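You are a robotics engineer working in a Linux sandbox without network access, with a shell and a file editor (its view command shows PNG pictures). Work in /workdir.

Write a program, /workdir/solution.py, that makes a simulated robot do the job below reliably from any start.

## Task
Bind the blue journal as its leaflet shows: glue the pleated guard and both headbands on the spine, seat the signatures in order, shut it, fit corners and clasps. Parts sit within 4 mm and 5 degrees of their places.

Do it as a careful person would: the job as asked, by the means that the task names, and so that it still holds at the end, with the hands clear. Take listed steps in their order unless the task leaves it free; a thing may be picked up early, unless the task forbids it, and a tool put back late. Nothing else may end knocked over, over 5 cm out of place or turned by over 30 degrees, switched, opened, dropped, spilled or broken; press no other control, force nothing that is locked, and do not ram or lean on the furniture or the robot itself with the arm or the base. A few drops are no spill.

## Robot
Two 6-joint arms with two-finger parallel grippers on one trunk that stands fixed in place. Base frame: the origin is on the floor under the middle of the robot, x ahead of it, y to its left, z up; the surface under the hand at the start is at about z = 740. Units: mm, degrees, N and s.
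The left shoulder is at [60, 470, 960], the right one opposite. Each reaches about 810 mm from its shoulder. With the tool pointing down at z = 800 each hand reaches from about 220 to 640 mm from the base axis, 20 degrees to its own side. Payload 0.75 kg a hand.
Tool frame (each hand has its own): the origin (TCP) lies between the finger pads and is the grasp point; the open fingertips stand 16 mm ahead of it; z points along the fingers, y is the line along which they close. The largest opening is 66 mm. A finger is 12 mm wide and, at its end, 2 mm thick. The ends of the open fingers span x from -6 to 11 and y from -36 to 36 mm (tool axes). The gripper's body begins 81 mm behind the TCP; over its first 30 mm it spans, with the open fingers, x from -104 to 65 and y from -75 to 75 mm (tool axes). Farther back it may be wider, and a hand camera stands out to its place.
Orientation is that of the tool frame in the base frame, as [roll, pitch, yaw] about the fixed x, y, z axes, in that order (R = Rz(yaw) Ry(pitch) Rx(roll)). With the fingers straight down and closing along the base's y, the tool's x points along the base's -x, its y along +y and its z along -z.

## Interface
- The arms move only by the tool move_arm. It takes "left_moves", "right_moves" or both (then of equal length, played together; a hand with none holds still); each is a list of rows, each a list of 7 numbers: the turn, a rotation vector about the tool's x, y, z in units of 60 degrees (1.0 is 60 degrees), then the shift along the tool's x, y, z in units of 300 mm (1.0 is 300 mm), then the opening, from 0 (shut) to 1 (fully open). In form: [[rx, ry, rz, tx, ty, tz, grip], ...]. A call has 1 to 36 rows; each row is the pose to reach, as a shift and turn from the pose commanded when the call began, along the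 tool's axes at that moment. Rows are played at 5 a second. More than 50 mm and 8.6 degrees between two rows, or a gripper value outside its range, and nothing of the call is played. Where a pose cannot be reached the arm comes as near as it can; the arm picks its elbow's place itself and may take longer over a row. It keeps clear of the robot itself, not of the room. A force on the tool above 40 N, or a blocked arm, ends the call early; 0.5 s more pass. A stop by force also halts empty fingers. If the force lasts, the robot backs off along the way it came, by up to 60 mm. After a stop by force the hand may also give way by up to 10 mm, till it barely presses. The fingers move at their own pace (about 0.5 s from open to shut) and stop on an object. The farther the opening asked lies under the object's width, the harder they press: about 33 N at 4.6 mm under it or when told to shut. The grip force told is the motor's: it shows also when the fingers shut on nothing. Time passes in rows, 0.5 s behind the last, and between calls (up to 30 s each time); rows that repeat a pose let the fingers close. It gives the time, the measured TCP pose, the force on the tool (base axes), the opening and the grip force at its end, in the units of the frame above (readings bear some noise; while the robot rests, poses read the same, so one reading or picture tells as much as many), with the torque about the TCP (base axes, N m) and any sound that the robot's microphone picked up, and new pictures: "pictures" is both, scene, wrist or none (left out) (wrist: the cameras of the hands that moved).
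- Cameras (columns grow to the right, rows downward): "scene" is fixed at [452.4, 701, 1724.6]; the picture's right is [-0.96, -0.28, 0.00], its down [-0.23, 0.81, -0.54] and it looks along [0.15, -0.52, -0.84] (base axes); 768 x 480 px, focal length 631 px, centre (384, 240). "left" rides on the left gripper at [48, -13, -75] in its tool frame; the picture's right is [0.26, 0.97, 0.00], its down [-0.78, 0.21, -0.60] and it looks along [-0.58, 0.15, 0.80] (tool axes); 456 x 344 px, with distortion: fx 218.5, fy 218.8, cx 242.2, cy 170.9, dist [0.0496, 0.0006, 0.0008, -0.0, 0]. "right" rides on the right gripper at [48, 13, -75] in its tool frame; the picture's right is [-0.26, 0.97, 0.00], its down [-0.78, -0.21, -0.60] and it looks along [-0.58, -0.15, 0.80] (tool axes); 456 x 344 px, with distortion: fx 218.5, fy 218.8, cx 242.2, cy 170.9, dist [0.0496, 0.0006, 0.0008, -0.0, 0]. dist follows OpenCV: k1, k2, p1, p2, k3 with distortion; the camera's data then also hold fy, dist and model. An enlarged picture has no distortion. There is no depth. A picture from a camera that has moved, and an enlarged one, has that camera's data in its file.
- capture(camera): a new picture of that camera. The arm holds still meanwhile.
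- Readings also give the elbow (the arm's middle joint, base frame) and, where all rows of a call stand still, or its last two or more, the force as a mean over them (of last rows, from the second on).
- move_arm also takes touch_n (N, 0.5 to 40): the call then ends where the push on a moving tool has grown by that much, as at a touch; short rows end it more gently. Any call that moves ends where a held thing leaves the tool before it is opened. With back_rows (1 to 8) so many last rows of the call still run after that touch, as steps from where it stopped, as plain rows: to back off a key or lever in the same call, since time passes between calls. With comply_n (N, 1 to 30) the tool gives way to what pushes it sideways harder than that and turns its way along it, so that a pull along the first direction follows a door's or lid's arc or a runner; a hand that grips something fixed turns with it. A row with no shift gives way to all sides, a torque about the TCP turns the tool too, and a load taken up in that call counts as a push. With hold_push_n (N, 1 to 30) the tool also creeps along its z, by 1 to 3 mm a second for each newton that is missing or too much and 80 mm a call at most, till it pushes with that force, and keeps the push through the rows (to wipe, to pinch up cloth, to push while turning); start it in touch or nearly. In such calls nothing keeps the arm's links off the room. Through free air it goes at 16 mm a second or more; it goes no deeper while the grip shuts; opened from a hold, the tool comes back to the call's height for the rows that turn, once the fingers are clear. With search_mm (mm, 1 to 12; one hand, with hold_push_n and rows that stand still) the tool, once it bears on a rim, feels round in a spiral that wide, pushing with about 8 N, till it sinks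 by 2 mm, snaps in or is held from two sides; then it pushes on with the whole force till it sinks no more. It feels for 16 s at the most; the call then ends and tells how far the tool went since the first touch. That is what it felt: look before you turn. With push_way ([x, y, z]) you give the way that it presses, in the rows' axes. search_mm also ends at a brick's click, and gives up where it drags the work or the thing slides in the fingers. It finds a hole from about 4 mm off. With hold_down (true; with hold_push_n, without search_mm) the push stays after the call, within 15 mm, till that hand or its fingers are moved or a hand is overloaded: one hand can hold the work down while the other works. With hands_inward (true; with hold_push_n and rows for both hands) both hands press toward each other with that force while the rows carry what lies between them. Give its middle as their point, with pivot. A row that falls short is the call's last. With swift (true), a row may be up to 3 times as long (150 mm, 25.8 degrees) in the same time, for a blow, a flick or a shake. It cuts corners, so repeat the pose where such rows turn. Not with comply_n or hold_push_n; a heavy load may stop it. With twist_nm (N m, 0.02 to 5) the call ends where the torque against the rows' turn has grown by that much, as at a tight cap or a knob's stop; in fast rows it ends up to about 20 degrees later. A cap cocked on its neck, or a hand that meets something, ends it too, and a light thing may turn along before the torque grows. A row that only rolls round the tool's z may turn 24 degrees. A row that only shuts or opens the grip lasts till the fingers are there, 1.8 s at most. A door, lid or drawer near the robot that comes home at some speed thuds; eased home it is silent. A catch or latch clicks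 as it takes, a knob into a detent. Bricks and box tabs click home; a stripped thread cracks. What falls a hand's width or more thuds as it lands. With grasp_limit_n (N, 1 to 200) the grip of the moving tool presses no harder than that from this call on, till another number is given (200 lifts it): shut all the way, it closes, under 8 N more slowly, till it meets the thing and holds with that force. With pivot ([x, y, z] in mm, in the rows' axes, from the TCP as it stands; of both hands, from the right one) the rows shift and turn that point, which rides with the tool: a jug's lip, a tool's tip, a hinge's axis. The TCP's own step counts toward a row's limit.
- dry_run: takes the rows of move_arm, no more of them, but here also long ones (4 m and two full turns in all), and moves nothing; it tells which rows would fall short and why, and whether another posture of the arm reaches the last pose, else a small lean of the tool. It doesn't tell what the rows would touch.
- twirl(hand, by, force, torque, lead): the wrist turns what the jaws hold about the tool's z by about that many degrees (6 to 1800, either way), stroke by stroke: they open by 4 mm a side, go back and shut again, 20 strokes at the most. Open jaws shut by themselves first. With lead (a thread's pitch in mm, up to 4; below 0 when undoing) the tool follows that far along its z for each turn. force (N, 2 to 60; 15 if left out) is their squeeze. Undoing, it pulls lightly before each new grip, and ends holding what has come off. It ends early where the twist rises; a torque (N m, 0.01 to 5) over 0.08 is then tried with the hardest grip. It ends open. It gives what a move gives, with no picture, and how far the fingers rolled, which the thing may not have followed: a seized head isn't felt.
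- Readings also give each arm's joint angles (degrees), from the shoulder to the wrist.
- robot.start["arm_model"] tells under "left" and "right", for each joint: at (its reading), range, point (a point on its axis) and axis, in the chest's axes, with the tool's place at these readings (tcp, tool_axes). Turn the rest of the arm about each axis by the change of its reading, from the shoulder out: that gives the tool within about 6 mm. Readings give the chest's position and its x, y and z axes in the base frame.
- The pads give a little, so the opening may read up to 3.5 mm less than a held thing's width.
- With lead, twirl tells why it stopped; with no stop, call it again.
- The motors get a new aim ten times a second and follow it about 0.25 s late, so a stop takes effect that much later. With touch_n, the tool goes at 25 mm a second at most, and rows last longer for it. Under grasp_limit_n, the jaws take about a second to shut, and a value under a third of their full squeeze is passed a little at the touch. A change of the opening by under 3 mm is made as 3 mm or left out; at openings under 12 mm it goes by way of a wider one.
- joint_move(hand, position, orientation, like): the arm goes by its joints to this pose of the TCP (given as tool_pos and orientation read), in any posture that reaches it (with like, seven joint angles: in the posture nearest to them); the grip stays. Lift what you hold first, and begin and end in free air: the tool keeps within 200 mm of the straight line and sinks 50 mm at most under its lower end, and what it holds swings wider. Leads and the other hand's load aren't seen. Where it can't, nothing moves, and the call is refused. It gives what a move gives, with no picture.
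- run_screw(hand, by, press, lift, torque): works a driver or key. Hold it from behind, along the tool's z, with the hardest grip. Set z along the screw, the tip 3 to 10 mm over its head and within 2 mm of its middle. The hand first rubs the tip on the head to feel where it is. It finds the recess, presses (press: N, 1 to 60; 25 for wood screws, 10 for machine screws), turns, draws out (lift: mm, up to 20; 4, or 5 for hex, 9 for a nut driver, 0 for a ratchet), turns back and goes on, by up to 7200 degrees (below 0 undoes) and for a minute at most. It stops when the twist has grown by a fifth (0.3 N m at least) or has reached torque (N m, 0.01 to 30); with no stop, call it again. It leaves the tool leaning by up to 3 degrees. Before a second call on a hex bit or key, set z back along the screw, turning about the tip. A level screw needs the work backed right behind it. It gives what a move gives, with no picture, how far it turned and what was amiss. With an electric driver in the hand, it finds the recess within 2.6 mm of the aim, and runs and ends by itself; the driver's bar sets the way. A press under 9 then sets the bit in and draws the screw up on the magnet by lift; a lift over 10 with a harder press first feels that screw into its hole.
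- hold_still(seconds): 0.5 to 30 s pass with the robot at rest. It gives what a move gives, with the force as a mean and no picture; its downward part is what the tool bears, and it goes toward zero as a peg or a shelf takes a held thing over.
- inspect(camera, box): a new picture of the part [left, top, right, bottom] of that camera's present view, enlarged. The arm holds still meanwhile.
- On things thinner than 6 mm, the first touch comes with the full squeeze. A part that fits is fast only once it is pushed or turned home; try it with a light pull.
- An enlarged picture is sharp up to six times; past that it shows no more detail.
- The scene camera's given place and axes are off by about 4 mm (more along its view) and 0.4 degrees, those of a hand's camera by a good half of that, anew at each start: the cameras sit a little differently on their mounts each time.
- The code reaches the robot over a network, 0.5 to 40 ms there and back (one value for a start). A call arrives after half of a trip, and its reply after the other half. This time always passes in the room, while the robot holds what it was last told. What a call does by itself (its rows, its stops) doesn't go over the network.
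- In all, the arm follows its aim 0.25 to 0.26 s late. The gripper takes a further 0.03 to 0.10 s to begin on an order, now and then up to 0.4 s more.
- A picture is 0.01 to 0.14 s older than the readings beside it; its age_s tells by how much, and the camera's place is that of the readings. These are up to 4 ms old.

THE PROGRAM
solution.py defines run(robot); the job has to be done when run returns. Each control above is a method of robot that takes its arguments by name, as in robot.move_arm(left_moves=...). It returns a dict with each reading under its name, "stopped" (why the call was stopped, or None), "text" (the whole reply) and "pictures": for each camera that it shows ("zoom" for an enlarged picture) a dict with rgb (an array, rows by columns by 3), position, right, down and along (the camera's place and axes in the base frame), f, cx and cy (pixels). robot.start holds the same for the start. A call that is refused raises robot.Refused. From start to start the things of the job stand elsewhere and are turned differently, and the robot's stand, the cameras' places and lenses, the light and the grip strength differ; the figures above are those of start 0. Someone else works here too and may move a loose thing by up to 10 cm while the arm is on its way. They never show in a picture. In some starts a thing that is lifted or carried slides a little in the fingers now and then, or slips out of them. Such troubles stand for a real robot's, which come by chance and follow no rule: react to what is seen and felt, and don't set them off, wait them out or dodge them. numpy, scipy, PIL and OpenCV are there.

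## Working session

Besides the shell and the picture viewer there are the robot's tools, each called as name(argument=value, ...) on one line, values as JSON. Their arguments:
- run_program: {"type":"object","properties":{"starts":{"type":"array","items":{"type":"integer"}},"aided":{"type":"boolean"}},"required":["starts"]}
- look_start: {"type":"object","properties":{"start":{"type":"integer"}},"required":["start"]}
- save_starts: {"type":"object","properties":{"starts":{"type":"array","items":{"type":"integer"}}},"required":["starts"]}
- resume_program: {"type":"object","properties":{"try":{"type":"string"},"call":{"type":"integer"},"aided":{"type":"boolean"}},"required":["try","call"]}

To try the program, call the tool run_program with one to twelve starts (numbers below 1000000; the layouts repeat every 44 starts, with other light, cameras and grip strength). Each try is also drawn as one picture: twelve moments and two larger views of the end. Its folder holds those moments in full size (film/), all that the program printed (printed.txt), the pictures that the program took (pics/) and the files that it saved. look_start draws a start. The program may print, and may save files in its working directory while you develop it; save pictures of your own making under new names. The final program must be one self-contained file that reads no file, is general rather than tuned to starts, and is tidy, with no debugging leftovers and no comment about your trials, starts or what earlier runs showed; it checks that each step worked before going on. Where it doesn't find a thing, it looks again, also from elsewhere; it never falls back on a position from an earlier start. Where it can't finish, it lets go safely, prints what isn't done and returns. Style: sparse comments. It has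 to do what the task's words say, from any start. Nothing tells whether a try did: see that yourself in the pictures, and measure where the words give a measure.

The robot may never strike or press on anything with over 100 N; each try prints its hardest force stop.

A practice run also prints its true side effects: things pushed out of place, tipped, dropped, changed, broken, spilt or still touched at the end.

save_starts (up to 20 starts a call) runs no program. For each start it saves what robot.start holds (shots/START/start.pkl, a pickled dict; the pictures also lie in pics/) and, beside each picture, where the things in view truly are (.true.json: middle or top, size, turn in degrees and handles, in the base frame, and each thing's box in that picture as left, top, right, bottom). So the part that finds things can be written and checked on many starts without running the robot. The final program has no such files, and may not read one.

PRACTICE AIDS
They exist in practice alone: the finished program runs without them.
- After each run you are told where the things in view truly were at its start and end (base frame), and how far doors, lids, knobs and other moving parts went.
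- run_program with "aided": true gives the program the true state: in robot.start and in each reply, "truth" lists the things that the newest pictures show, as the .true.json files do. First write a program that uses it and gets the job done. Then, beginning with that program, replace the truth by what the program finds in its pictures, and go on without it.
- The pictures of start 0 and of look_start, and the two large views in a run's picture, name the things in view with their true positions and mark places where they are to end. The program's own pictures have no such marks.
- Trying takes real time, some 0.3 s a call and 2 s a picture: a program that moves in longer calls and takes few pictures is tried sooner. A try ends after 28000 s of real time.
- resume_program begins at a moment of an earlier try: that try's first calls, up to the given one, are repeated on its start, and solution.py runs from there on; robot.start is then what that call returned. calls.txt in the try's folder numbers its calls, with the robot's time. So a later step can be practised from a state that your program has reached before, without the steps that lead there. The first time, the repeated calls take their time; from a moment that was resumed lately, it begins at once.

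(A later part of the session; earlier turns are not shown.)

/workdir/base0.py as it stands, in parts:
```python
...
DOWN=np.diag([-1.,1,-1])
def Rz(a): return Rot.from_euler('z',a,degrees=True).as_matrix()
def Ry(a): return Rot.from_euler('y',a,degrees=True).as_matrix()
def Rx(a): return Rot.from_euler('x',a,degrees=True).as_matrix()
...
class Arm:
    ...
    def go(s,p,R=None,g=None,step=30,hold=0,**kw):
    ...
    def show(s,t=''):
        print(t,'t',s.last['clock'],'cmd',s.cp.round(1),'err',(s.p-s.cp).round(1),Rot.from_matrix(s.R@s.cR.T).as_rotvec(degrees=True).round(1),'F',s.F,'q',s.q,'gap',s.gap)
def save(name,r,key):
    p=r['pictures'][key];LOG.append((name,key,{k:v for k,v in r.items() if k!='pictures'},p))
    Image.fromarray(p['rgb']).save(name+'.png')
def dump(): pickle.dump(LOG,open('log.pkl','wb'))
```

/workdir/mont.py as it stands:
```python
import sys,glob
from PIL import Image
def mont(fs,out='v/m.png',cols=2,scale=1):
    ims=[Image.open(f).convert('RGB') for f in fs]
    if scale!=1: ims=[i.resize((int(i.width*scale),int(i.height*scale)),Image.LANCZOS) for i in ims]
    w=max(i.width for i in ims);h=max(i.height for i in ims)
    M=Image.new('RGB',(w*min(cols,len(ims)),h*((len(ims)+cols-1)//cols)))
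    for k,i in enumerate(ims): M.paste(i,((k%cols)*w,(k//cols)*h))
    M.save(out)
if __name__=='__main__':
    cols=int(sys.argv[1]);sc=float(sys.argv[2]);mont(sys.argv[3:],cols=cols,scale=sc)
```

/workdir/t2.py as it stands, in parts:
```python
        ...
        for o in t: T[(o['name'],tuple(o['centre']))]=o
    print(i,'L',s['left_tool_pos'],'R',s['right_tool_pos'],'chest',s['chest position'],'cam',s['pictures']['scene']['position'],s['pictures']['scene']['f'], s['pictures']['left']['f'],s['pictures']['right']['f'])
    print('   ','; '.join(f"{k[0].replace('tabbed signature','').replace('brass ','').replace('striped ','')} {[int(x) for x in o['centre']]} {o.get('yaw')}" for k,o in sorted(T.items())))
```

View /workdir/v/m.png

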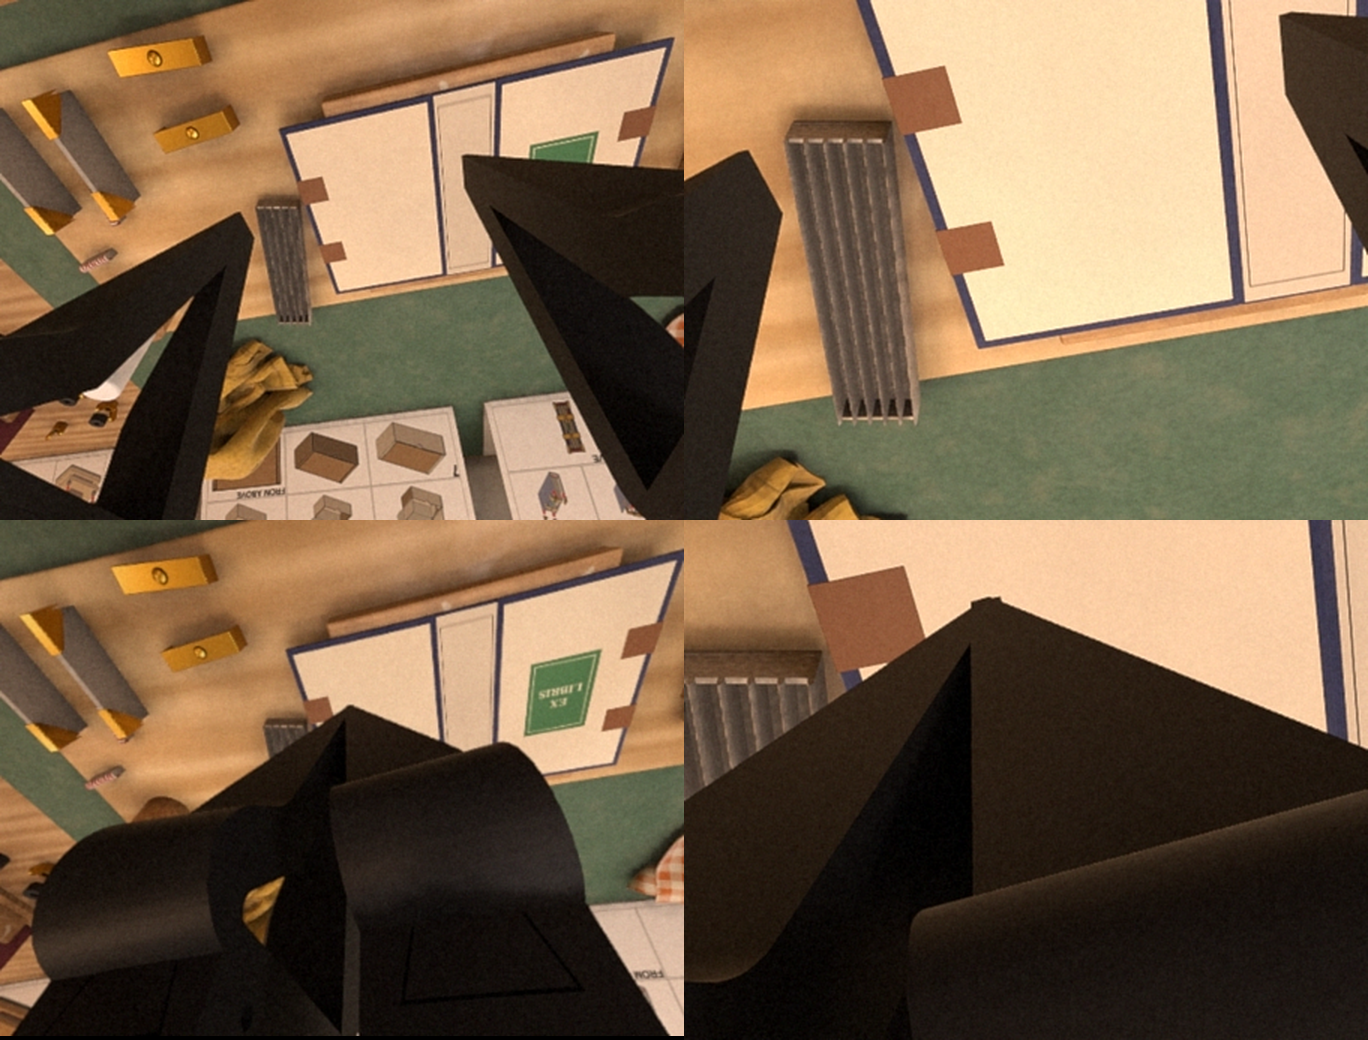

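```bash
cd /workdir
cat > kin.py <<'E'
SHOULDER={'left':np.array([60.,470,960]),'right':np.array([60.,-470,960])}
L1,A1,L2,L3=305.94,11.31,300.,199.7
def fk(h,q,frames=False):
    m=1 if h=='right' else -1
    R1=Rz(m*q[0]);S=SHOULDER[h]
    E=S+R1@Ry(q[1]+A1)@[0,0,L1]
    R3=R1@Ry(q[1]+q[3]);W=E+R3[:,2]*L2
    R4=R3@Rz(m*q[4]);R5=R4@Ry(q[5]);R=R5@Rz(m*q[6])
    p=W+R[:,2]*L3
    if frames: return p,R,[(S,np.array([0,0,m*1.])),(S,R1[:,1]),(E,R1[:,1]),(W,m*R3[:,2]),(W,R4[:,1]),(W,m*R5[:,2])]
    return p,R
def ik(h,p,R):
    m=1 if h=='right' else -1
    d=np.asarray(p)-R[:,2]*L3-SHOULDER[h];r=np.linalg.norm(d)
    if r>L1+L2-.01: return None,r
    az=np.degrees(np.arctan2(d[1],d[0]));el=np.degrees(np.arccos(d[2]/r))
    a=np.degrees(np.arccos((L1*L1+r*r-L2*L2)/(2*L1*r)));b=np.degrees(np.arccos((L2*L2+r*r-L1*L1)/(2*L2*r)))
    q1=el-a-A1;q3=el+b-q1
    M=(Rz(az)@Ry(q1+q3)).T@R
    q5=np.degrees(np.arccos(np.clip(M[2,2],-1,1)));q4=np.degrees(np.arctan2(M[1,2],M[0,2]));q6=np.degrees(np.arctan2(M[2,1],-M[2,0]))
    return np.array([m*az,q1,0,q3,m*q4,q5,m*q6]),r
E
cat base0.py kin.py > t3.py; cat >> t3.py <<'E'
for i in range(4):
    s=pickle.load(open(f'shots/{i}/start.pkl','rb'))
    for h in ('left','right'):
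        q=s['arm_model'][h]['at'];p,R=fk(h,q);R0=Rot.from_euler('xyz',s[h+'_orientation'],degrees=True).as_matrix()
        print(h,(p-s[h+'_tool_pos']).round(1),Rot.from_matrix(R@R0.T).as_rotvec(degrees=True).round(2),ik(h,s[h+'_tool_pos'],R0)[0].round(1),q)
for cx in (452,502,552):
  for cy in (15,65,115):
    out=[]
    for h in ('left','right'):
      for name,p in (('sigP',[cx+55,cy-15,875]),('farcorner+',[cx+78,cy+25,885]),('farcorner-',[cx+78,cy-25,885]),('farhb',[cx+80,cy,795]),('guard',[cx-20,cy,795]),('clasp',[cx+30,cy,890])):
        best=None
        for th in range(0,91,3):
            q,r=ik(h,p,Ry(-th)@DOWN)
            if r<590: best=th;break
        out.append(f'{h[0]}:{name}={best}')
    print(cx,cy,*out)
E
python3 t3.py
```

```text
left [ 0.5 -0.4 -0.2] [-0.01  0.   -0.08] [59.8  8.7  0.  76.2  0.1 96.1 59.7] [59.77, 8.85, 0.0, 76.05, 0.12, 96.09, 59.6]
right [ 0.2  0.3 -0.3] [0.   0.07 0.05] [53.5 23.1  0.  66.6 -0.1 91.3 53.1] [53.43, 23.18, 0.0, 66.45, -0.02, 91.35, 53.08]
left [ 0.3 -0.3 -0.1] [-0.04  0.08 -0.01] [43.7 19.3  0.  79.9 -0.1 81.9 43.5] [43.68, 19.41, 0.0, 79.71, -0.01, 81.97, 43.47]
right [ 0.2  0.4 -0.2] [0.03 0.09 0.  ] [53.1 21.4  0.  71.6 -0.  87.8 52.8] [53.1, 21.56, 0.0, 71.45, 0.06, 87.88, 52.79]
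left [ 0.1 -0.4  0.1] [-0.04  0.   -0.07] [59.8  8.5  0.  72.9 -0.1 99.5 59.6] [59.79, 8.53, 0.0, 72.85, -0.04, 99.48, 59.51]
right [ 0.3  0.3 -0.1] [-0.04  0.02  0.05] [51.4 13.2  0.  73.4  0.2 94.  51.1] [51.36, 13.32, 0.0, 73.31, 0.21, 94.1, 51.02]
left [ 0.2 -0.5 -0. ] [ 0.    0.03 -0.05] [59.7  9.4  0.  72.2  0.1 99.4 59.7] [59.74, 9.53, 0.0, 72.03, 0.14, 99.45, 59.61]
right [ 0.1  0.6 -0.2] [-0.02  0.05  0.09] [60.1 11.9  0.  69.7 -0.  99.2 59.9] [60.12, 12.1, 0.0, 69.5, 0.03, 99.25, 59.83]
452 15 l:sigP=33 l:farcorner+=24 l:farcorner-=45 l:farhb=30 l:guard=0 l:clasp=21 r:sigP=33 r:farcorner+=63 r:farcorner-=36 r:farhb=45 r:guard=12 r:clasp=33
452 65 l:sigP=15 l:farcorner+=12 l:farcorner-=24 l:farhb=15 l:guard=0 l:clasp=6 r:sigP=60 r:farcorner+=None r:farcorner-=63 r:farhb=None r:guard=39 r:clasp=63
452 115 l:sigP=3 l:farcorner+=0 l:farcorner-=12 l:farhb=3 l:guard=0 l:clasp=0 r:sigP=None r:farcorner+=None r:farcorner-=None r:farhb=None r:guard=None r:clasp=None
502 15 l:sigP=48 l:farcorner+=39 l:farcorner-=63 l:farhb=48 l:guard=15 l:clasp=36 r:sigP=48 r:farcorner+=None r:farcorner-=51 r:farhb=None r:guard=27 r:clasp=48
502 65 l:sigP=30 l:farcorner+=27 l:farcorner-=39 l:farhb=30 l:guard=0 l:clasp=18 r:sigP=None r:farcorner+=None r:farcorner-=None r:farhb=None r:guard=None r:clasp=None
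502 115 l:sigP=15 l:farcorner+=15 l:farcorner-=27 l:farhb=15 l:guard=0 l:clasp=6 r:sigP=None r:farcorner+=None r:farcorner-=None r:farhb=None r:guard=None r:clasp=None
552 15 l:sigP=75 l:farcorner+=57 l:farcorner-=None l:farhb=None l:guard=30 l:clasp=51 r:sigP=75 r:farcorner+=None r:farcorner-=None r:farhb=None r:guard=45 r:clasp=69
552 65 l:sigP=45 l:farcorner+=42 l:farcorner-=57 l:farhb=48 l:guard=15 l:clasp=33 r:sigP=None r:farcorner+=None r:farcorner-=None r:farhb=None r:guard=None r:clasp=None
552 115 l:sigP=30 l:farcorner+=30 l:farcorner-=42 l:farhb=33 l:guard=3 l:clasp=21 r:sigP=None r:farcorner+=None r:farcorner-=None r:farhb=None r:guard=None r:clasp=None
```

```bash
cd /workdir; cat >> kin.py <<'E'
CAMP={'left':np.array([48.,-13,-75]),'right':np.array([48.,13,-75])}
CAMR={'left':np.array([[0.2588,0.9659,0],[-0.7745,0.2075,-0.5976],[-0.5772,0.1547,0.8018]]).T,'right':np.array([[-0.2588,0.9659,0],[-0.7745,-0.2075,-0.5976],[-0.5772,-0.1547,0.8018]]).T}
def zoom(a,name,X,mm):
    c=a.p+a.R@CAMP[a.h];Rc=a.R@CAMR[a.h];v=Rc.T@(np.array(X)-c)
    u,w=242.2+218.5*v[0]/v[2],170.9+218.5*v[1]/v[2];hw=max(38,218.5*mm/v[2]/2);hh=hw*344/456
    hw=min(hw,228);hh=min(hh,172);u=np.clip(u,hw,456-hw);w=np.clip(w,hh,344-hh)
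    r=a.r.inspect(camera=a.h,box=[int(u-hw),int(w-hh),int(u+hw),int(w+hh)]);save(name,r,'zoom')
E
cat > e.py <<'E'
def run(robot):
    L=Arm(robot,'left');R=Arm(robot,'right')
    L.go([440,150,900],Ry(-10)@DOWN);L.show()
    for ax in range(3):
        for sg in (1,1,1,1,1,1,-1,-1,-1,-1,-1,-1):
            d=np.zeros(3);d[ax]=sg
            L.go(L.cp+d);L.show('step')
    k=0
    for p,Rm in (([440,150,900],Ry(-10)@DOWN),([400,150,950],DOWN),([400,150,850],DOWN),([470,100,850],Ry(-30)@DOWN),([480,100,850],Rx(-30)@DOWN),([470,120,900],Rz(-45)@DOWN),([470,120,900],Rz(-90)@DOWN),([400,100,880],Ry(-60)@DOWN),([400,150,900],Rz(45)@DOWN),([440,150,900],Ry(-10)@DOWN)):
        L.go(p,Rm);L.show();k+=1
        zoom(L,f'l{k}',[502,65,774],1000)
    L.go([330,330,1000],DOWN)
    k=0
    for p,Rm,ts in (([400,-135,830],DOWN,[([407,-135,760],110)]),([340,-135,800],Ry(-30)@DOWN,[([407,-135,760],110)]),
                 ([400,-170,830],Rz(-90)@DOWN,[([373,-220,776],80),([441,-220,776],80)]),
                 ([350,-220,830],DOWN,[([373,-220,776],80),([441,-220,776],80)]),
                 ([320,-250,790],Ry(-40)@DOWN,[([373,-220,776],80),([373,-280,776],80)]),
                 ([470,-296,820],DOWN,[([504,-296,756],70),([555,-285,800],200)]),
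                 ([480,-114,820],Ry(-20)@DOWN,[([490,-100,760],80),([620,-130,760],80)]),
                 ([470,-200,860],Rz(90)@DOWN,[([556,-114,757],200)])):
        R.go([R.cp[0],R.cp[1],900]);R.go([p[0],p[1],900],Rm);R.go(p,Rm);R.show()
        for X,mm in ts:
            k+=1;zoom(R,f'r{k:02d}',X,mm)
    dump()
E
cat base0.py kin.py e.py > solution.py
```

```text
(no output)
```

run_program(starts=[0])

```text
start 0: the program ran to its end; ended at 88 s after 95 calls; force stops 0; side effects: none; picture: runs/005_start0/film.png
truly, at the start (base frame, mm): pleated guard middle [556.0, -114.0, 757.0], turned -103.0 degrees; striped headband middle [451.0, -246.0, 756.0], turned 173.0 degrees; striped headband middle [504.0, -296.0, 756.0], turned 102.0 degrees; red tabbed signature middle [492.0, 339.0, 800.0], turned -90.0 degrees; yellow tabbed signature middle [492.0, 263.0, 800.0], turned -90.0 degrees; green tabbed signature middle [492.0, 415.0, 800.0], turned -90.0 degrees; blue tabbed signature middle [492.0, 301.0, 800.0], turned -90.0 degrees; purple tabbed signature middle [492.0, 377.0, 800.0], turned -90.0 degrees; brass corner middle [441.0, -220.0, 776.0], turned -90.0 degrees; brass corner middle [373.0, -220.0, 776.0], turned 90.0 degrees; brass corner middle [441.0, -280.0, 776.0], turned -90.0 degrees; brass corner middle [373.0, -280.0, 776.0], turned 90.0 degrees; brass clasp middle [407.0, -135.0, 760.0], turned -86.0 degrees; brass clasp middle [357.0, -135.0, 760.0], turned -95.0 degrees; case back board middle [502.0, -14.0, 772.0], turned to -0.0 degrees (shut 90.0, open 0.0); blue journal case middle [502.0, 65.0, 772.0], turned -90.0 degrees
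truly, at the end (base frame, mm): pleated guard middle [556.0, -114.0, 757.0], turned -103.0 degrees; striped headband middle [451.0, -246.0, 756.0], turned 173.0 degrees; striped headband middle [504.0, -296.0, 756.0], turned 102.0 degrees; red tabbed signature middle [492.0, 339.0, 800.0], turned -90.0 degrees; yellow tabbed signature middle [492.0, 263.0, 800.0], turned -90.0 degrees; green tabbed signature middle [492.0, 415.0, 800.0], turned -90.0 degrees; blue tabbed signature middle [492.0, 301.0, 800.0], turned -90.0 degrees; purple tabbed signature middle [492.0, 377.0, 800.0], turned -90.0 degrees; brass corner middle [441.0, -220.0, 776.0], turned -90.0 degrees; brass corner middle [373.0, -220.0, 776.0], turned 90.0 degrees; brass corner middle [441.0, -280.0, 776.0], turned -90.0 degrees; brass corner middle [373.0, -280.0, 776.0], turned 90.0 degrees; brass clasp middle [407.0, -135.0, 760.0], turned -86.0 degrees; brass clasp middle [357.0, -135.0, 760.0], turned -95.0 degrees; nozzle glue bottle middle [567.0, -270.0, 813.0], turned -90.0 degrees; case back board middle [502.0, -14.0, 772.0], turned to -0.0 degrees (shut 90.0, open 0.0)
truly, parts that move: case back board turns from 90 (shut) to 0 (open) degrees: -0 at the start, -0 to -0 on the way, -0 at the end; case front board turns from 90 (shut) to 0 (open) degrees: -0 at the start, -0 to -0 on the way, -0 at the end
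[42.7 27.4  0.  82.9 -7.3 63.  45.6] gap 66.0
 t 28.8 cmd [440. 150. 900.] err [ 0.1 -0.4 -2.2] [0.1 0.5 0. ] F [ 1.6 -1.4  0.2] q [42.7 27.4  0.  82.9 -7.3 62.9 45.6] gap 66.0
 t 29.9 cmd [400. 150. 950.] err [ -0.4   1.3 -10.8] [0.9 1.  0.1] F [-1.   0.6 -2.8] q [43.1 24.6  0.  78.8  0.1 78.  43.2] gap 66.0
 t 31.3 cmd [400. 150. 850.] err [ 2.6 -1.8  5.8] [-0.3 -0.1  0.2] F [ 0.7 -0.3  1.6] q [43.1 29.9  0.  86.8  0.2 63.  43.2] gap 66.0
 t 32.9 cmd [470. 100. 850.] err [-2.5  1.8  0.4] [-0.   1.   0.2] F [-4.1  4.9  1. ] q [ 49.9  34.9   0.   84.5 -31.3  45.6  69.3] gap 66.0
 t 35.0 cmd [480. 100. 850.] err [-1.7 -1.1 -0.6] [ 0.1  0.1 -0. ] F [-5.4  4.   0.9] q [33.  38.1  0.  79.  32.8 50.6 14.5] gap 66.0
 t 37.2 cmd [470. 120. 900.] err [-1.1 -0.5 -1.1] [-0.2  0.5  0.4] F [-7.7  6.4 -1. ] q [40.4 41.5  0.  57.5  0.5 81.3 -4.3] gap 66.0
 t 39.2 cmd [470. 120. 900.] err [ 0.2 -0.5  0. ] [-0.   0.3  0.4] F [-4.8  3.7 -1.2] q [ 40.4  41.6   0.   57.    0.2  81.6 -49.3] gap 66.0
 t 42.8 cmd [400. 100. 880.] err [-0.4  0.4  0.7] [-0.2  0.3 -0.2] F [-1.9  4.4  1.4] q [ 65.6  28.3   0.  107.3 -83.   52.2 126.5] gap 66.0
 t 45.6 cmd [400. 150. 900.] err [-0.5  0.5  1. ] [-0.2 -0.2 -0.2] F [-6.   4.8 -0.4] q [43.2 25.7  0.  84.6  0.  69.5 87.9] gap 66.0
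 t 47.6 cmd [440. 150. 900.] err [-1.5 -2.7  2. ] [-0.4  0.3  0. ] F [-0.3  0.4  1.8] q [43.  26.9  0.  82.9 -7.  63.  45.8] gap 66.0
 t 53.5 cmd [ 400. -135.  830.] err [1.9 1.8 7.2] [ 0.3 -0.2 -0.2] F [0.2 0.7 2. ] q [44.5 33.2  0.  85.   0.1 61.5 44.6] gap 66.0
 t 57.5 cmd [ 340. -135.  800.] err [3.3 3.3 5.6] [ 0.8 -0.5 -0.2] F [0.  1.2 1.7] q [ 61.6  26.    0.  112.8 -49.3  35.6 101.6] gap 66.0
 t 63.5 cmd [ 400. -170.  830.] err [1.  2.7 6.5] [ 0.5 -0.4  0.1] F [0.6 0.1 2.4] q [ 41.5  29.1   0.   92.4   0.2  57.8 131.2] gap 66.0
 t 69.1 cmd [ 350. -220.  830.] err [1.7 3.5 5.7] [ 0.7 -0.4 -0.1] F [-0.5  0.2  1.4] q [ 40.8  18.5   0.  110.8   0.4  49.9  40.7] gap 66.0
 t 73.4 cmd [ 320. -250.  790.] err [3.4 3.7 5.4] [ 1.  -0.5 -0.3] F [0.1 0.9 2.3] q [ 58.9  18.1   0.  140.6 -94.5  33.6 147.5] gap 66.0
 t 77.7 cmd [ 470. -296.  820.] err [1.8 2.5 5.2] [ 0.8 -0.2 -0.1] F [1.5 1.  2. ] q [22.9 29.1  0.  95.   0.8 55.4 22.5] gap 66.0
 t 82.1 cmd [ 480. -114.  820.] err [0.4 4.  6.7] [ 0.8 -0.1  0.2] F [1.2 0.5 1.2] q [ 45.4  39.3   0.   78.5 -18.2  48.7  55.8] gap 66.0
 t 87.6 cmd [ 470. -200.  860.] err [-0.5  3.1  5.4] [ 0.8 -0.4  0.1] F [1.2 0.6 2.6] q [ 33.5  32.8   0.   79.6   0.5  66.8 -56.8] gap 66.0
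```

```bash
cd /workdir; d=$(ls -d runs/* | tail -1); head -47 $d/printed.txt | cut -c1-160; python3 mont.py 4 1 $d/r*.png
```

```text
 t 2.3 cmd [440. 150. 900.] err [-3.7  0.6  0.3] [0.1 0.6 0.1] F [-4.7  4.5  0.1] q [42.9 26.7  0.  83.5 -7.2 63.1 45.9] gap 66.0
step t 3.0 cmd [441. 150. 900.] err [-3.8 -0.2  0.4] [0.  0.5 0. ] F [-5.5  5.7 -0.4] q [42.9 26.8  0.  83.3 -7.2 63.  45.8] gap 66.0
step t 3.8 cmd [442. 150. 900.] err [-3.1 -1.2 -0.3] [ 0.   0.4 -0.1] F [-5.3  5.6 -0.1] q [42.9 27.2  0.  82.9 -7.2 63.  45.6] gap 66.0
step t 4.5 cmd [443. 150. 900.] err [-3.3 -1.8  0. ] [-0.1  0.3 -0.1] F [-5.6  3.6  0.1] q [42.9 27.3  0.  82.7 -7.2 63.  45.6] gap 66.0
step t 5.2 cmd [444. 150. 900.] err [-2.5 -1.1  0.1] [-0.1  0.3 -0.1] F [-5.5  4.8 -0.7] q [42.7 27.4  0.  82.5 -7.2 63.  45.4] gap 66.0
step t 5.9 cmd [445. 150. 900.] err [-2.3 -1.6  0.2] [-0.2  0.2 -0.1] F [-5.4  4.3 -1. ] q [42.6 27.6  0.  82.2 -7.2 63.1 45.3] gap 66.0
step t 6.6 cmd [446. 150. 900.] err [-2.3 -1.1 -0.1] [-0.2  0.2 -0.1] F [-5.5  4.3 -1.2] q [42.5 27.6  0.  82.1 -7.2 63.1 45.2] gap 66.0
step t 7.3 cmd [445. 150. 900.] err [-1.2 -1.2 -0.1] [-0.2  0.2 -0.1] F [-4.   2.7  0.4] q [42.5 27.7  0.  82.  -7.2 63.1 45.2] gap 66.0
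step t 8.0 cmd [444. 150. 900.] err [-0.2 -1.2  0. ] [-0.2  0.2 -0.1] F [-1.7  2.   0.1] q [42.5 27.7  0.  82.  -7.2 63.1 45.2] gap 66.0
step t 8.8 cmd [443. 150. 900.] err [ 0.8 -1.2 -0.1] [-0.2  0.2 -0. ] F [-1.5  0.5  1.1] q [42.5 27.7  0.  82.  -7.2 63.1 45.3] gap 66.0
step t 9.5 cmd [442. 150. 900.] err [ 1.7 -1.1 -0.3] [-0.2  0.2 -0. ] F [ 3.4 -2.5  0.7] q [42.5 27.7  0.  82.  -7.2 63.1 45.3] gap 66.0
step t 10.2 cmd [441. 150. 900.] err [ 1.6 -1.  -1. ] [-0.1  0.3 -0. ] F [ 3.  -2.5  2.2] q [42.6 27.7  0.  82.3 -7.2 63.1 45.5] gap 66.0
step t 10.9 cmd [440. 150. 900.] err [ 1.4 -0.7 -2.7] [0.  0.5 0. ] F [ 3.9 -3.4  0.1] q [42.7 27.7  0.  82.6 -7.2 62.9 45.6] gap 66.0
step t 11.6 cmd [440. 151. 900.] err [ 1.3 -1.6 -2.7] [0.  0.5 0. ] F [ 2.9 -4.1  0.6] q [42.7 27.7  0.  82.6 -7.2 62.9 45.6] gap 66.0
step t 12.3 cmd [440. 152. 900.] err [ 0.3 -2.  -4.5] [0.2 0.6 0. ] F [ 4.  -4.5  0.4] q [42.7 27.6  0.  82.9 -7.2 62.8 45.6] gap 66.0
step t 13.0 cmd [440. 153. 900.] err [-0.4 -2.3 -5.8] [0.2 0.7 0. ] F [ 5.7 -4.8  0.9] q [42.7 27.6  0.  83.2 -7.3 62.6 45.6] gap 66.0
step t 13.8 cmd [440. 154. 900.] err [-0.6 -3.1 -6.1] [ 0.2  0.7 -0.1] F [ 5.1 -5.1 -0.5] q [42.7 27.6  0.  83.3 -7.3 62.6 45.5] gap 66.0
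step t 14.5 cmd [440. 155. 900.] err [-0.9 -2.8 -7.1] [ 0.4  0.8 -0. ] F [ 6.  -5.1 -1.2] q [42.6 27.6  0.  83.6 -7.3 62.5 45.4] gap 66.0
step t 15.2 cmd [440. 156. 900.] err [-1.6 -3.1 -8.3] [ 0.5  0.9 -0. ] F [ 5.6 -5.8 -1.3] q [42.6 27.6  0.  83.8 -7.3 62.4 45.4] gap 66.0
step t 15.9 cmd [440. 155. 900.] err [-1.6 -2.  -8.2] [ 0.5  0.9 -0. ] F [ 6.1 -4.9 -0.7] q [42.6 27.6  0.  83.8 -7.3 62.4 45.4] gap 66.0
step t 16.6 cmd [440. 154. 900.] err [-1.6 -1.  -8.2] [ 0.4  0.9 -0. ] F [ 3.4 -1.9 -0.4] q [42.6 27.5  0.  83.8 -7.3 62.4 45.4] gap 66.0
step t 17.3 cmd [440. 153. 900.] err [-1.6  0.  -8. ] [ 0.4  0.9 -0. ] F [ 0.7 -0.4 -2.3] q [42.6 27.5  0.  83.8 -7.3 62.4 45.4] gap 66.0
step t 18.0 cmd [440. 152. 900.] err [-1.5  0.9 -7.8] [ 0.4  0.9 -0. ] F [-1.2  1.3 -2. ] q [42.6 27.5  0.  83.8 -7.3 62.4 45.4] gap 66.0
step t 18.8 cmd [440. 151. 900.] err [-1.6  1.8 -7.4] [ 0.4  0.9 -0. ] F [-2.3  1.2 -2. ] q [42.6 27.5  0.  83.7 -7.3 62.5 45.5] gap 66.0
step t 19.5 cmd [440. 150. 900.] err [-1.   1.2 -5.7] [ 0.3  0.7 -0. ] F [-2.3  3.7 -1.7] q [42.7 27.5  0.  83.4 -7.3 62.6 45.6] gap 66.0
step t 20.2 cmd [440. 150. 901.] err [-1.3  1.4 -6.6] [ 0.4  0.8 -0. ] F [-2.2  2.8 -1.5] q [42.7 27.5  0.  83.4 -7.3 62.8 45.6] gap 66.0
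step t 20.9 cmd [440. 150. 902.] err [-1.2  1.  -6.4] [ 0.4  0.8 -0. ] F [-2.2  2.4 -2.4] q [42.7 27.5  0.  83.2 -7.3 63.  45.6] gap 66.0
step t 21.6 cmd [440. 150. 903.] err [-1.1  0.9 -7.2] [ 0.4  0.8 -0. ] F [-0.2  0.6 -0.7] q [42.7 27.5  0.  83.1 -7.3 63.  45.6] gap 66.0
step t 22.3 cmd [440. 150. 904.] err [-1.4  1.1 -8. ] [ 0.4  0.9 -0. ] F [-1.6  0.1 -1.6] q [42.7 27.5  0.  83.1 -7.3 63.2 45.6] gap 66.0
step t 23.0 cmd [440. 150. 905.] err [-1.9  1.6 -8.9] [ 0.6  1.  -0. ] F [-1.2  0.8 -3. ] q [42.7 27.5  0.  83.1 -7.3 63.4 45.6] gap 66.0
step t 23.8 cmd [440. 150. 906.] err [-1.6  1.3 -9.3] [ 0.6  1.  -0. ] F [-2.5  1.  -2.1] q [42.7 27.5  0.  83.  -7.3 63.5 45.6] gap 66.0
step t 24.5 cmd [440. 150. 905.] err [-1.5  1.2 -8.1] [ 0.5  0.9 -0. ] F [ 0.4  0.6 -1.5] q [42.7 27.5  0.  82.9 -7.3 63.5 45.6] gap 66.0
step t 25.2 cmd [440. 150. 904.] err [-1.5  1.2 -6.9] [ 0.5  0.9 -0. ] F [ 0.8 -1.4 -1. ] q [42.7 27.5  0.  82.9 -7.3 63.5 45.6] gap 66.0
step t 25.9 cmd [440. 150. 903.] err [-1.4  1.1 -5.8] [ 0.5  0.9 -0. ] F [-1.3  0.4 -1.8] q [42.7 27.4  0.  82.9 -7.3 63.5 45.6] gap 66.0
step t 26.6 cmd [440. 150. 902.] err [-1.4  1.  -4.6] [ 0.5  0.8 -0. ] F [-0.7  0.8 -1.2] q [42.7 27.4  0.  82.9 -7.3 63.4 45.6] gap 66.0
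step t 27.3 cmd [440. 150. 901.] err [-0.6  0.5 -3.4] [ 0.3  0.7 -0. ] F [ 1.6 -1.6 -0.7] q [42.7 27.4  0.  82.9 -7.3 63.2 45.6] gap 66.0
step t 28.0 cmd [440. 150. 900.] err [-0.1  0.  -2.3] [ 0.1  0.5 -0.1] F [0.3 0.9 0.4] q [42.7 27.4  0.  82.9 -7.3 63.  45.6] gap 66.0
 t 28.8 cmd [440. 150. 900.] err [ 0.1 -0.4 -2.2] [0.1 0.5 0. ] F [ 1.6 -1.4  0.2] q [42.7 27.4  0.  82.9 -7.3 62.9 45.6] gap 66.0
 t 29.9 cmd [400. 150. 950.] err [ -0.4   1.3 -10.8] [0.9 1.  0.1] F [-1.   0.6 -2.8] q [43.1 24.6  0.  78.8  0.1 78.  43.2] gap 66.0
 t 31.3 cmd [400. 150. 850.] err [ 2.6 -1.8  5.8] [-0.3 -0.1  0.2] F [ 0.7 -0.3  1.6] q [43.1 29.9  0.  86.8  0.2 63.  43.2] gap 66.0
 t 32.9 cmd [470. 100. 850.] err [-2.5  1.8  0.4] [-0.   1.   0.2] F [-4.1  4.9  1. ] q [ 49.9  34.9   0.   84.5 -31.3  45.6  69.3] gap 66.0
 t 35.0 cmd [480. 100. 850.] err [-1.7 -1.1 -0.6] [ 0.1  0.1 -0. ] F [-5.4  4.   0.9] q [33.  38.1  0.  79.  32.8 50.6 14.5] gap 66.0
 t 37.2 cmd [470. 120. 900.] err [-1.1 -0.5 -1.1] [-0.2  0.5  0.4] F [-7.7  6.4 -1. ] q [40.4 41.5  0.  57.5  0.5 81.3 -4.3] gap 66.0
 t 39.2 cmd [470. 120. 900.] err [ 0.2 -0.5  0. ] [-0.   0.3  0.4] F [-4.8  3.7 -1.2] q [ 40.4  41.6   0.   57.    0.2  81.6 -49.3] gap 66.0
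 t 42.8 cmd [400. 100. 880.] err [-0.4  0.4  0.7] [-0.2  0.3 -0.2] F [-1.9  4.4  1.4] q [ 65.6  28.3   0.  107.3 -83.   52.2 126.5] gap 66.0
 t 45.6 cmd [400. 150. 900.] err [-0.5  0.5  1. ] [-0.2 -0.2 -0.2] F [-6.   4.8 -0.4] q [43.2 25.7  0.  84.6  0.  69.5 87.9] gap 66.0
 t 47.6 cmd [440. 150. 900.] err [-1.5 -2.7  2. ] [-0.4  0.3  0. ] F [-0.3  0.4  1.8] q [43.  26.9  0.  82.9 -7.  63.  45.8] gap 66.0
```

View /workdir/v/m.png

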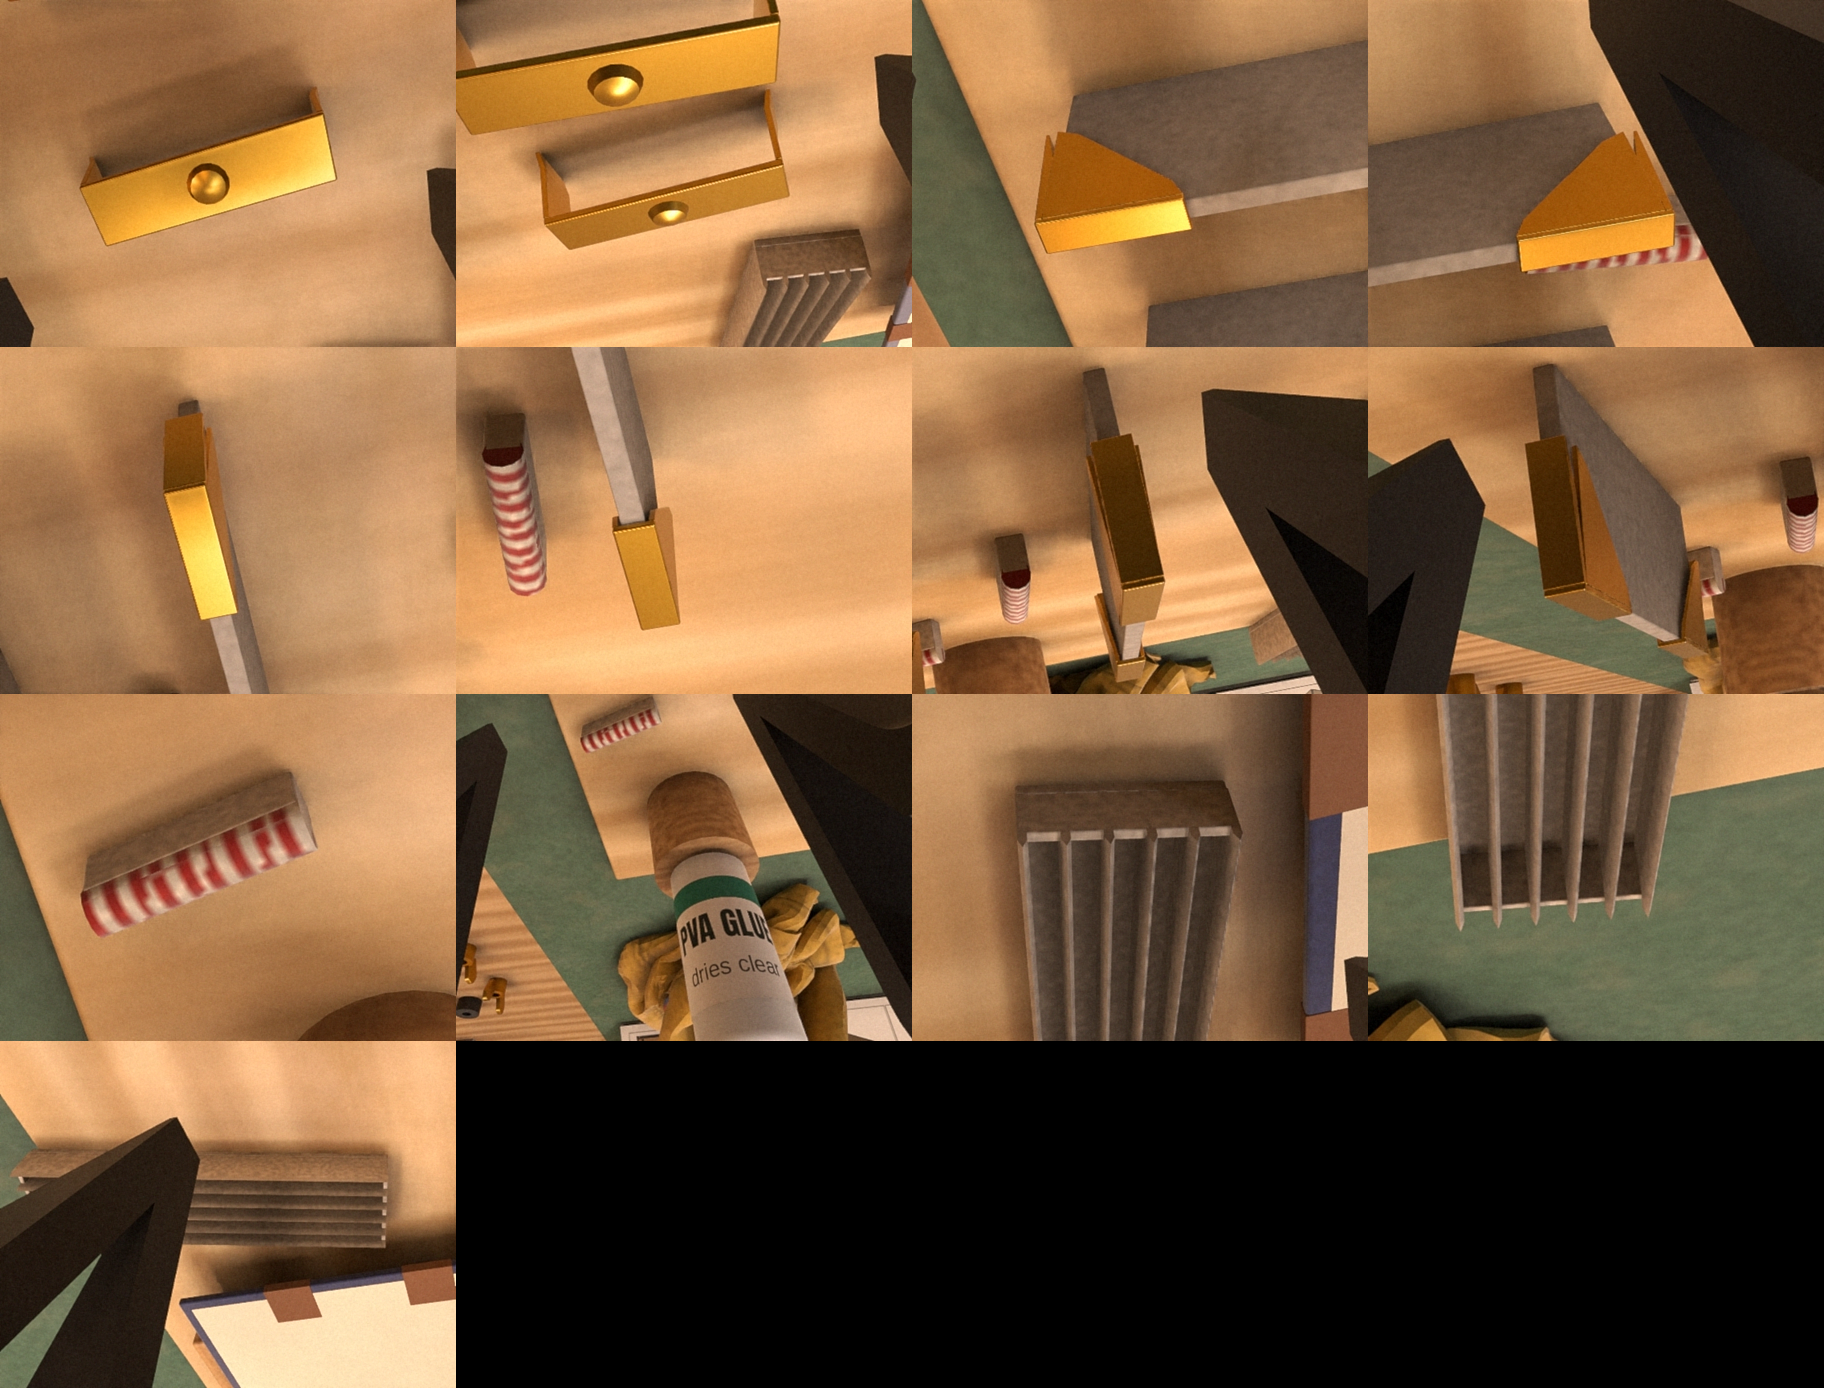

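```bash
cd /workdir; cat > t4.py <<'E'
import json,numpy as np,cv2
from PIL import Image
im=np.array(Image.open('runs/001_start0/z_case.png'))
c=json.load(open('runs/001_start0/pics/007_zoom.json'));print(c)
R=np.array([c['right'],c['down'],c['along']]);C=np.array(c['position'])
S=5
ys,xs=np.mgrid[0:220*S,0:320*S]
P=np.stack([502+110-(ys+.5)/S,65+160-(xs+.5)/S,np.full(xs.shape,774.)],-1)
v=(P-C)@R.T
u=(c['cx']+c['f']*v[...,0]/v[...,2]-.5).astype(np.float32);w=(c['cy']+c['f']*v[...,1]/v[...,2]-.5).astype(np.float32)
o=cv2.remap(im,u,w,cv2.INTER_CUBIC)
Image.fromarray(o).save('v/m.png')
def edges(prof,x0):
    g=np.abs(np.gradient(cv2.GaussianBlur(prof.astype(np.float32),(0,0),1),axis=0)).sum(1)
    return [(round(x0-(i+.5)/S,1),int(g[i])) for i in range(1,len(g)-1) if g[i]>g[i-1] and g[i]>=g[i+1] and g[i]>8]
for x in (60,28,0,-28,-60):
    r=(110-x)*S;print('x',x,edges(o[r-5:r+5].mean(0),160))
for y in (125,75,0,-60,-125):
    r=(160-y)*S;print('y',y,edges(o[:,r-5:r+5].mean(1),110))
E
python3 t4.py
```

```text
{'position': [452.4, 701.0, 1724.6], 'right': [-0.9606, -0.2778, 0.0], 'down': [-0.2332, 0.8065, -0.5433], 'along': [0.1509, -0.5219, -0.8396], 'f': 1891.7, 'cx': 156.0, 'cy': 240.0, 'age_s': 0.135}
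x 60 [(141.9, 11), (133.9, 15), (131.7, 15), (128.1, 28), (127.1, 156), (126.1, 28), (23.1, 28), (22.1, 143), (21.1, 26), (19.7, 10), (18.5, 11), (17.3, 106), (15.3, 85), (14.3, 91), (13.5, 19), (-21.3, 18), (-22.1, 85), (-23.1, 92), (-24.3, 12), (-25.1, 126), (-26.1, 33), (-27.1, 11), (-28.9, 25), (-29.9, 132), (-31.1, 20), (-133.7, 21), (-134.9, 115), (-136.3, 20), (-137.9, 10), (-138.9, 41), (-140.3, 8), (-147.1, 25), (-148.5, 14), (-152.7, 10), (-153.5, 11), (-154.7, 9)]
x 28 [(142.9, 11), (141.1, 10), (134.5, 33), (133.1, 11), (132.1, 51), (131.1, 8), (110.9, 16), (109.9, 116), (108.9, 21), (23.1, 21), (22.1, 127), (20.9, 25), (19.5, 14), (18.3, 17), (17.3, 122), (16.3, 11), (15.1, 125), (14.3, 126), (13.3, 24), (-21.3, 17), (-22.3, 77), (-23.1, 77), (-24.3, 12), (-25.1, 114), (-26.1, 21), (-27.1, 8), (-28.9, 17), (-30.1, 112), (-31.1, 19), (-116.7, 19), (-117.9, 91), (-119.1, 9), (-140.3, 19), (-142.3, 8), (-147.1, 9), (-148.1, 20), (-149.9, 12), (-155.7, 40), (-156.9, 10)]
x 0 [(142.3, 9), (133.9, 26), (132.7, 13), (131.7, 21), (128.1, 21), (127.1, 145), (126.1, 24), (95.5, 19), (94.5, 102), (93.5, 15), (92.1, 17), (91.1, 117), (90.3, 117), (89.3, 17), (76.7, 11), (75.3, 98), (73.7, 89), (72.7, 25), (72.1, 9), (71.3, 74), (70.5, 111), (69.5, 35), (68.5, 61), (66.3, 88), (65.3, 94), (64.3, 54), (63.1, 25), (49.3, 12), (48.3, 96), (47.3, 96), (46.3, 14), (45.3, 19), (44.3, 108), (43.3, 20), (23.1, 20), (22.1, 125), (20.9, 23), (19.5, 8), (18.1, 16), (17.1, 114), (15.1, 113), (14.3, 117), (13.5, 23), (-21.5, 21), (-22.3, 119), (-23.3, 114), (-25.3, 117), (-26.3, 24), (-29.1, 31), (-30.1, 141), (-31.1, 26), (-133.9, 29), (-135.1, 117), (-136.3, 19), (-138.7, 10), (-139.7, 19), (-142.5, 8), (-148.5, 15), (-149.5, 30), (-150.5, 10), (-155.3, 14), (-156.7, 25)]
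x -28 [(153.7, 10), (142.3, 10), (133.9, 20), (132.9, 9), (131.9, 19), (128.1, 21), (127.1, 128), (126.1, 17), (120.9, 9), (119.5, 9), (118.3, 18), (117.5, 12), (115.7, 18), (114.9, 13), (113.7, 8), (112.9, 16), (112.1, 12), (110.9, 9), (110.1, 14), (95.5, 18), (94.5, 105), (93.5, 18), (91.9, 18), (91.1, 120), (90.3, 116), (89.3, 20), (49.3, 18), (48.3, 111), (47.3, 103), (46.3, 14), (45.1, 19), (44.1, 105), (43.3, 19), (23.1, 19), (21.9, 122), (20.9, 22), (19.5, 10), (18.1, 17), (17.1, 111), (15.1, 105), (14.3, 106), (13.3, 22), (-21.5, 16), (-22.3, 80), (-23.1, 78), (-24.3, 13), (-25.3, 113), (-26.3, 24), (-27.1, 13), (-29.1, 25), (-30.1, 130), (-31.3, 23), (-134.1, 17), (-135.3, 112), (-136.5, 24), (-138.7, 16), (-139.7, 23), (-156.9, 14), (-157.9, 22)]
x -60 [(157.1, 88), (156.1, 11), (133.7, 13), (132.5, 8), (131.7, 13), (128.1, 21), (127.1, 137), (126.1, 23), (22.9, 20), (21.9, 130), (20.9, 23), (19.5, 8), (18.1, 14), (17.1, 118), (16.1, 14), (14.9, 86), (14.1, 90), (13.3, 16), (-21.5, 18), (-22.3, 96), (-23.3, 102), (-24.5, 13), (-25.3, 121), (-26.3, 29), (-27.3, 8), (-29.1, 20), (-30.1, 110), (-31.3, 18), (-134.1, 18), (-135.3, 106), (-136.5, 21), (-138.1, 10), (-139.3, 61), (-140.5, 13)]
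y 125 [(109.3, 8), (77.7, 40), (73.9, 24), (73.1, 160), (72.3, 27), (36.7, 22), (35.9, 125), (34.9, 21), (14.5, 22), (13.7, 134), (12.9, 22), (-27.9, 19), (-28.7, 127), (-29.5, 21), (-49.9, 19), (-50.7, 120), (-51.5, 14), (-87.5, 27), (-88.3, 160), (-89.1, 26), (-93.3, 15)]
y 75 [(109.7, 12), (87.3, 19), (86.5, 25), (84.9, 8), (83.9, 8), (78.7, 11), (77.7, 60), (76.9, 11), (74.1, 17), (73.1, 137), (72.1, 25), (26.5, 14), (25.7, 104), (24.7, 14), (23.3, 19), (22.5, 137), (21.7, 140), (20.9, 23), (1.9, 18), (1.1, 108), (0.3, 21), (-0.9, 11), (-1.7, 20), (-2.9, 12), (-4.5, 41), (-5.5, 108), (-6.5, 13), (-8.7, 12), (-9.5, 62), (-10.3, 30), (-11.1, 23), (-12.1, 16), (-13.3, 19), (-14.5, 23), (-15.3, 61), (-16.1, 86), (-16.9, 10), (-36.1, 20), (-36.9, 136), (-37.7, 138), (-38.5, 23), (-39.9, 19), (-40.9, 110), (-41.7, 17), (-87.3, 20), (-88.3, 132), (-89.3, 20), (-92.3, 12), (-93.1, 53), (-93.9, 15), (-95.9, 9), (-96.9, 9), (-100.3, 10), (-102.5, 30)]
y 0 [(109.7, 16), (87.1, 16), (86.3, 21), (80.3, 11), (78.5, 14), (77.5, 62), (75.9, 120), (74.9, 23), (69.5, 9), (68.7, 61), (67.5, 52), (-82.1, 10), (-83.1, 54), (-84.3, 59), (-85.1, 9), (-90.5, 27), (-91.5, 143), (-92.3, 20), (-93.5, 35), (-96.5, 8), (-100.3, 9), (-101.5, 9), (-102.9, 29)]
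y -60 [(109.7, 39), (86.9, 12), (86.1, 18), (82.5, 8), (80.3, 13), (78.3, 16), (77.3, 52), (73.7, 23), (72.7, 146), (71.7, 23), (-87.9, 27), (-88.7, 153), (-89.5, 28), (-93.5, 35), (-95.1, 14), (-102.9, 27), (-104.1, 8)]
y -125 [(109.5, 56), (78.3, 11), (77.3, 69), (76.1, 14), (73.7, 17), (72.5, 121), (71.5, 21), (36.3, 16), (35.3, 97), (34.1, 14), (14.1, 19), (13.1, 112), (12.3, 18), (-28.5, 24), (-29.3, 130), (-30.1, 24), (-50.3, 18), (-51.3, 111), (-52.3, 17), (-87.9, 25), (-88.7, 132), (-89.7, 17), (-92.9, 13), (-93.7, 77), (-94.7, 18)]
```

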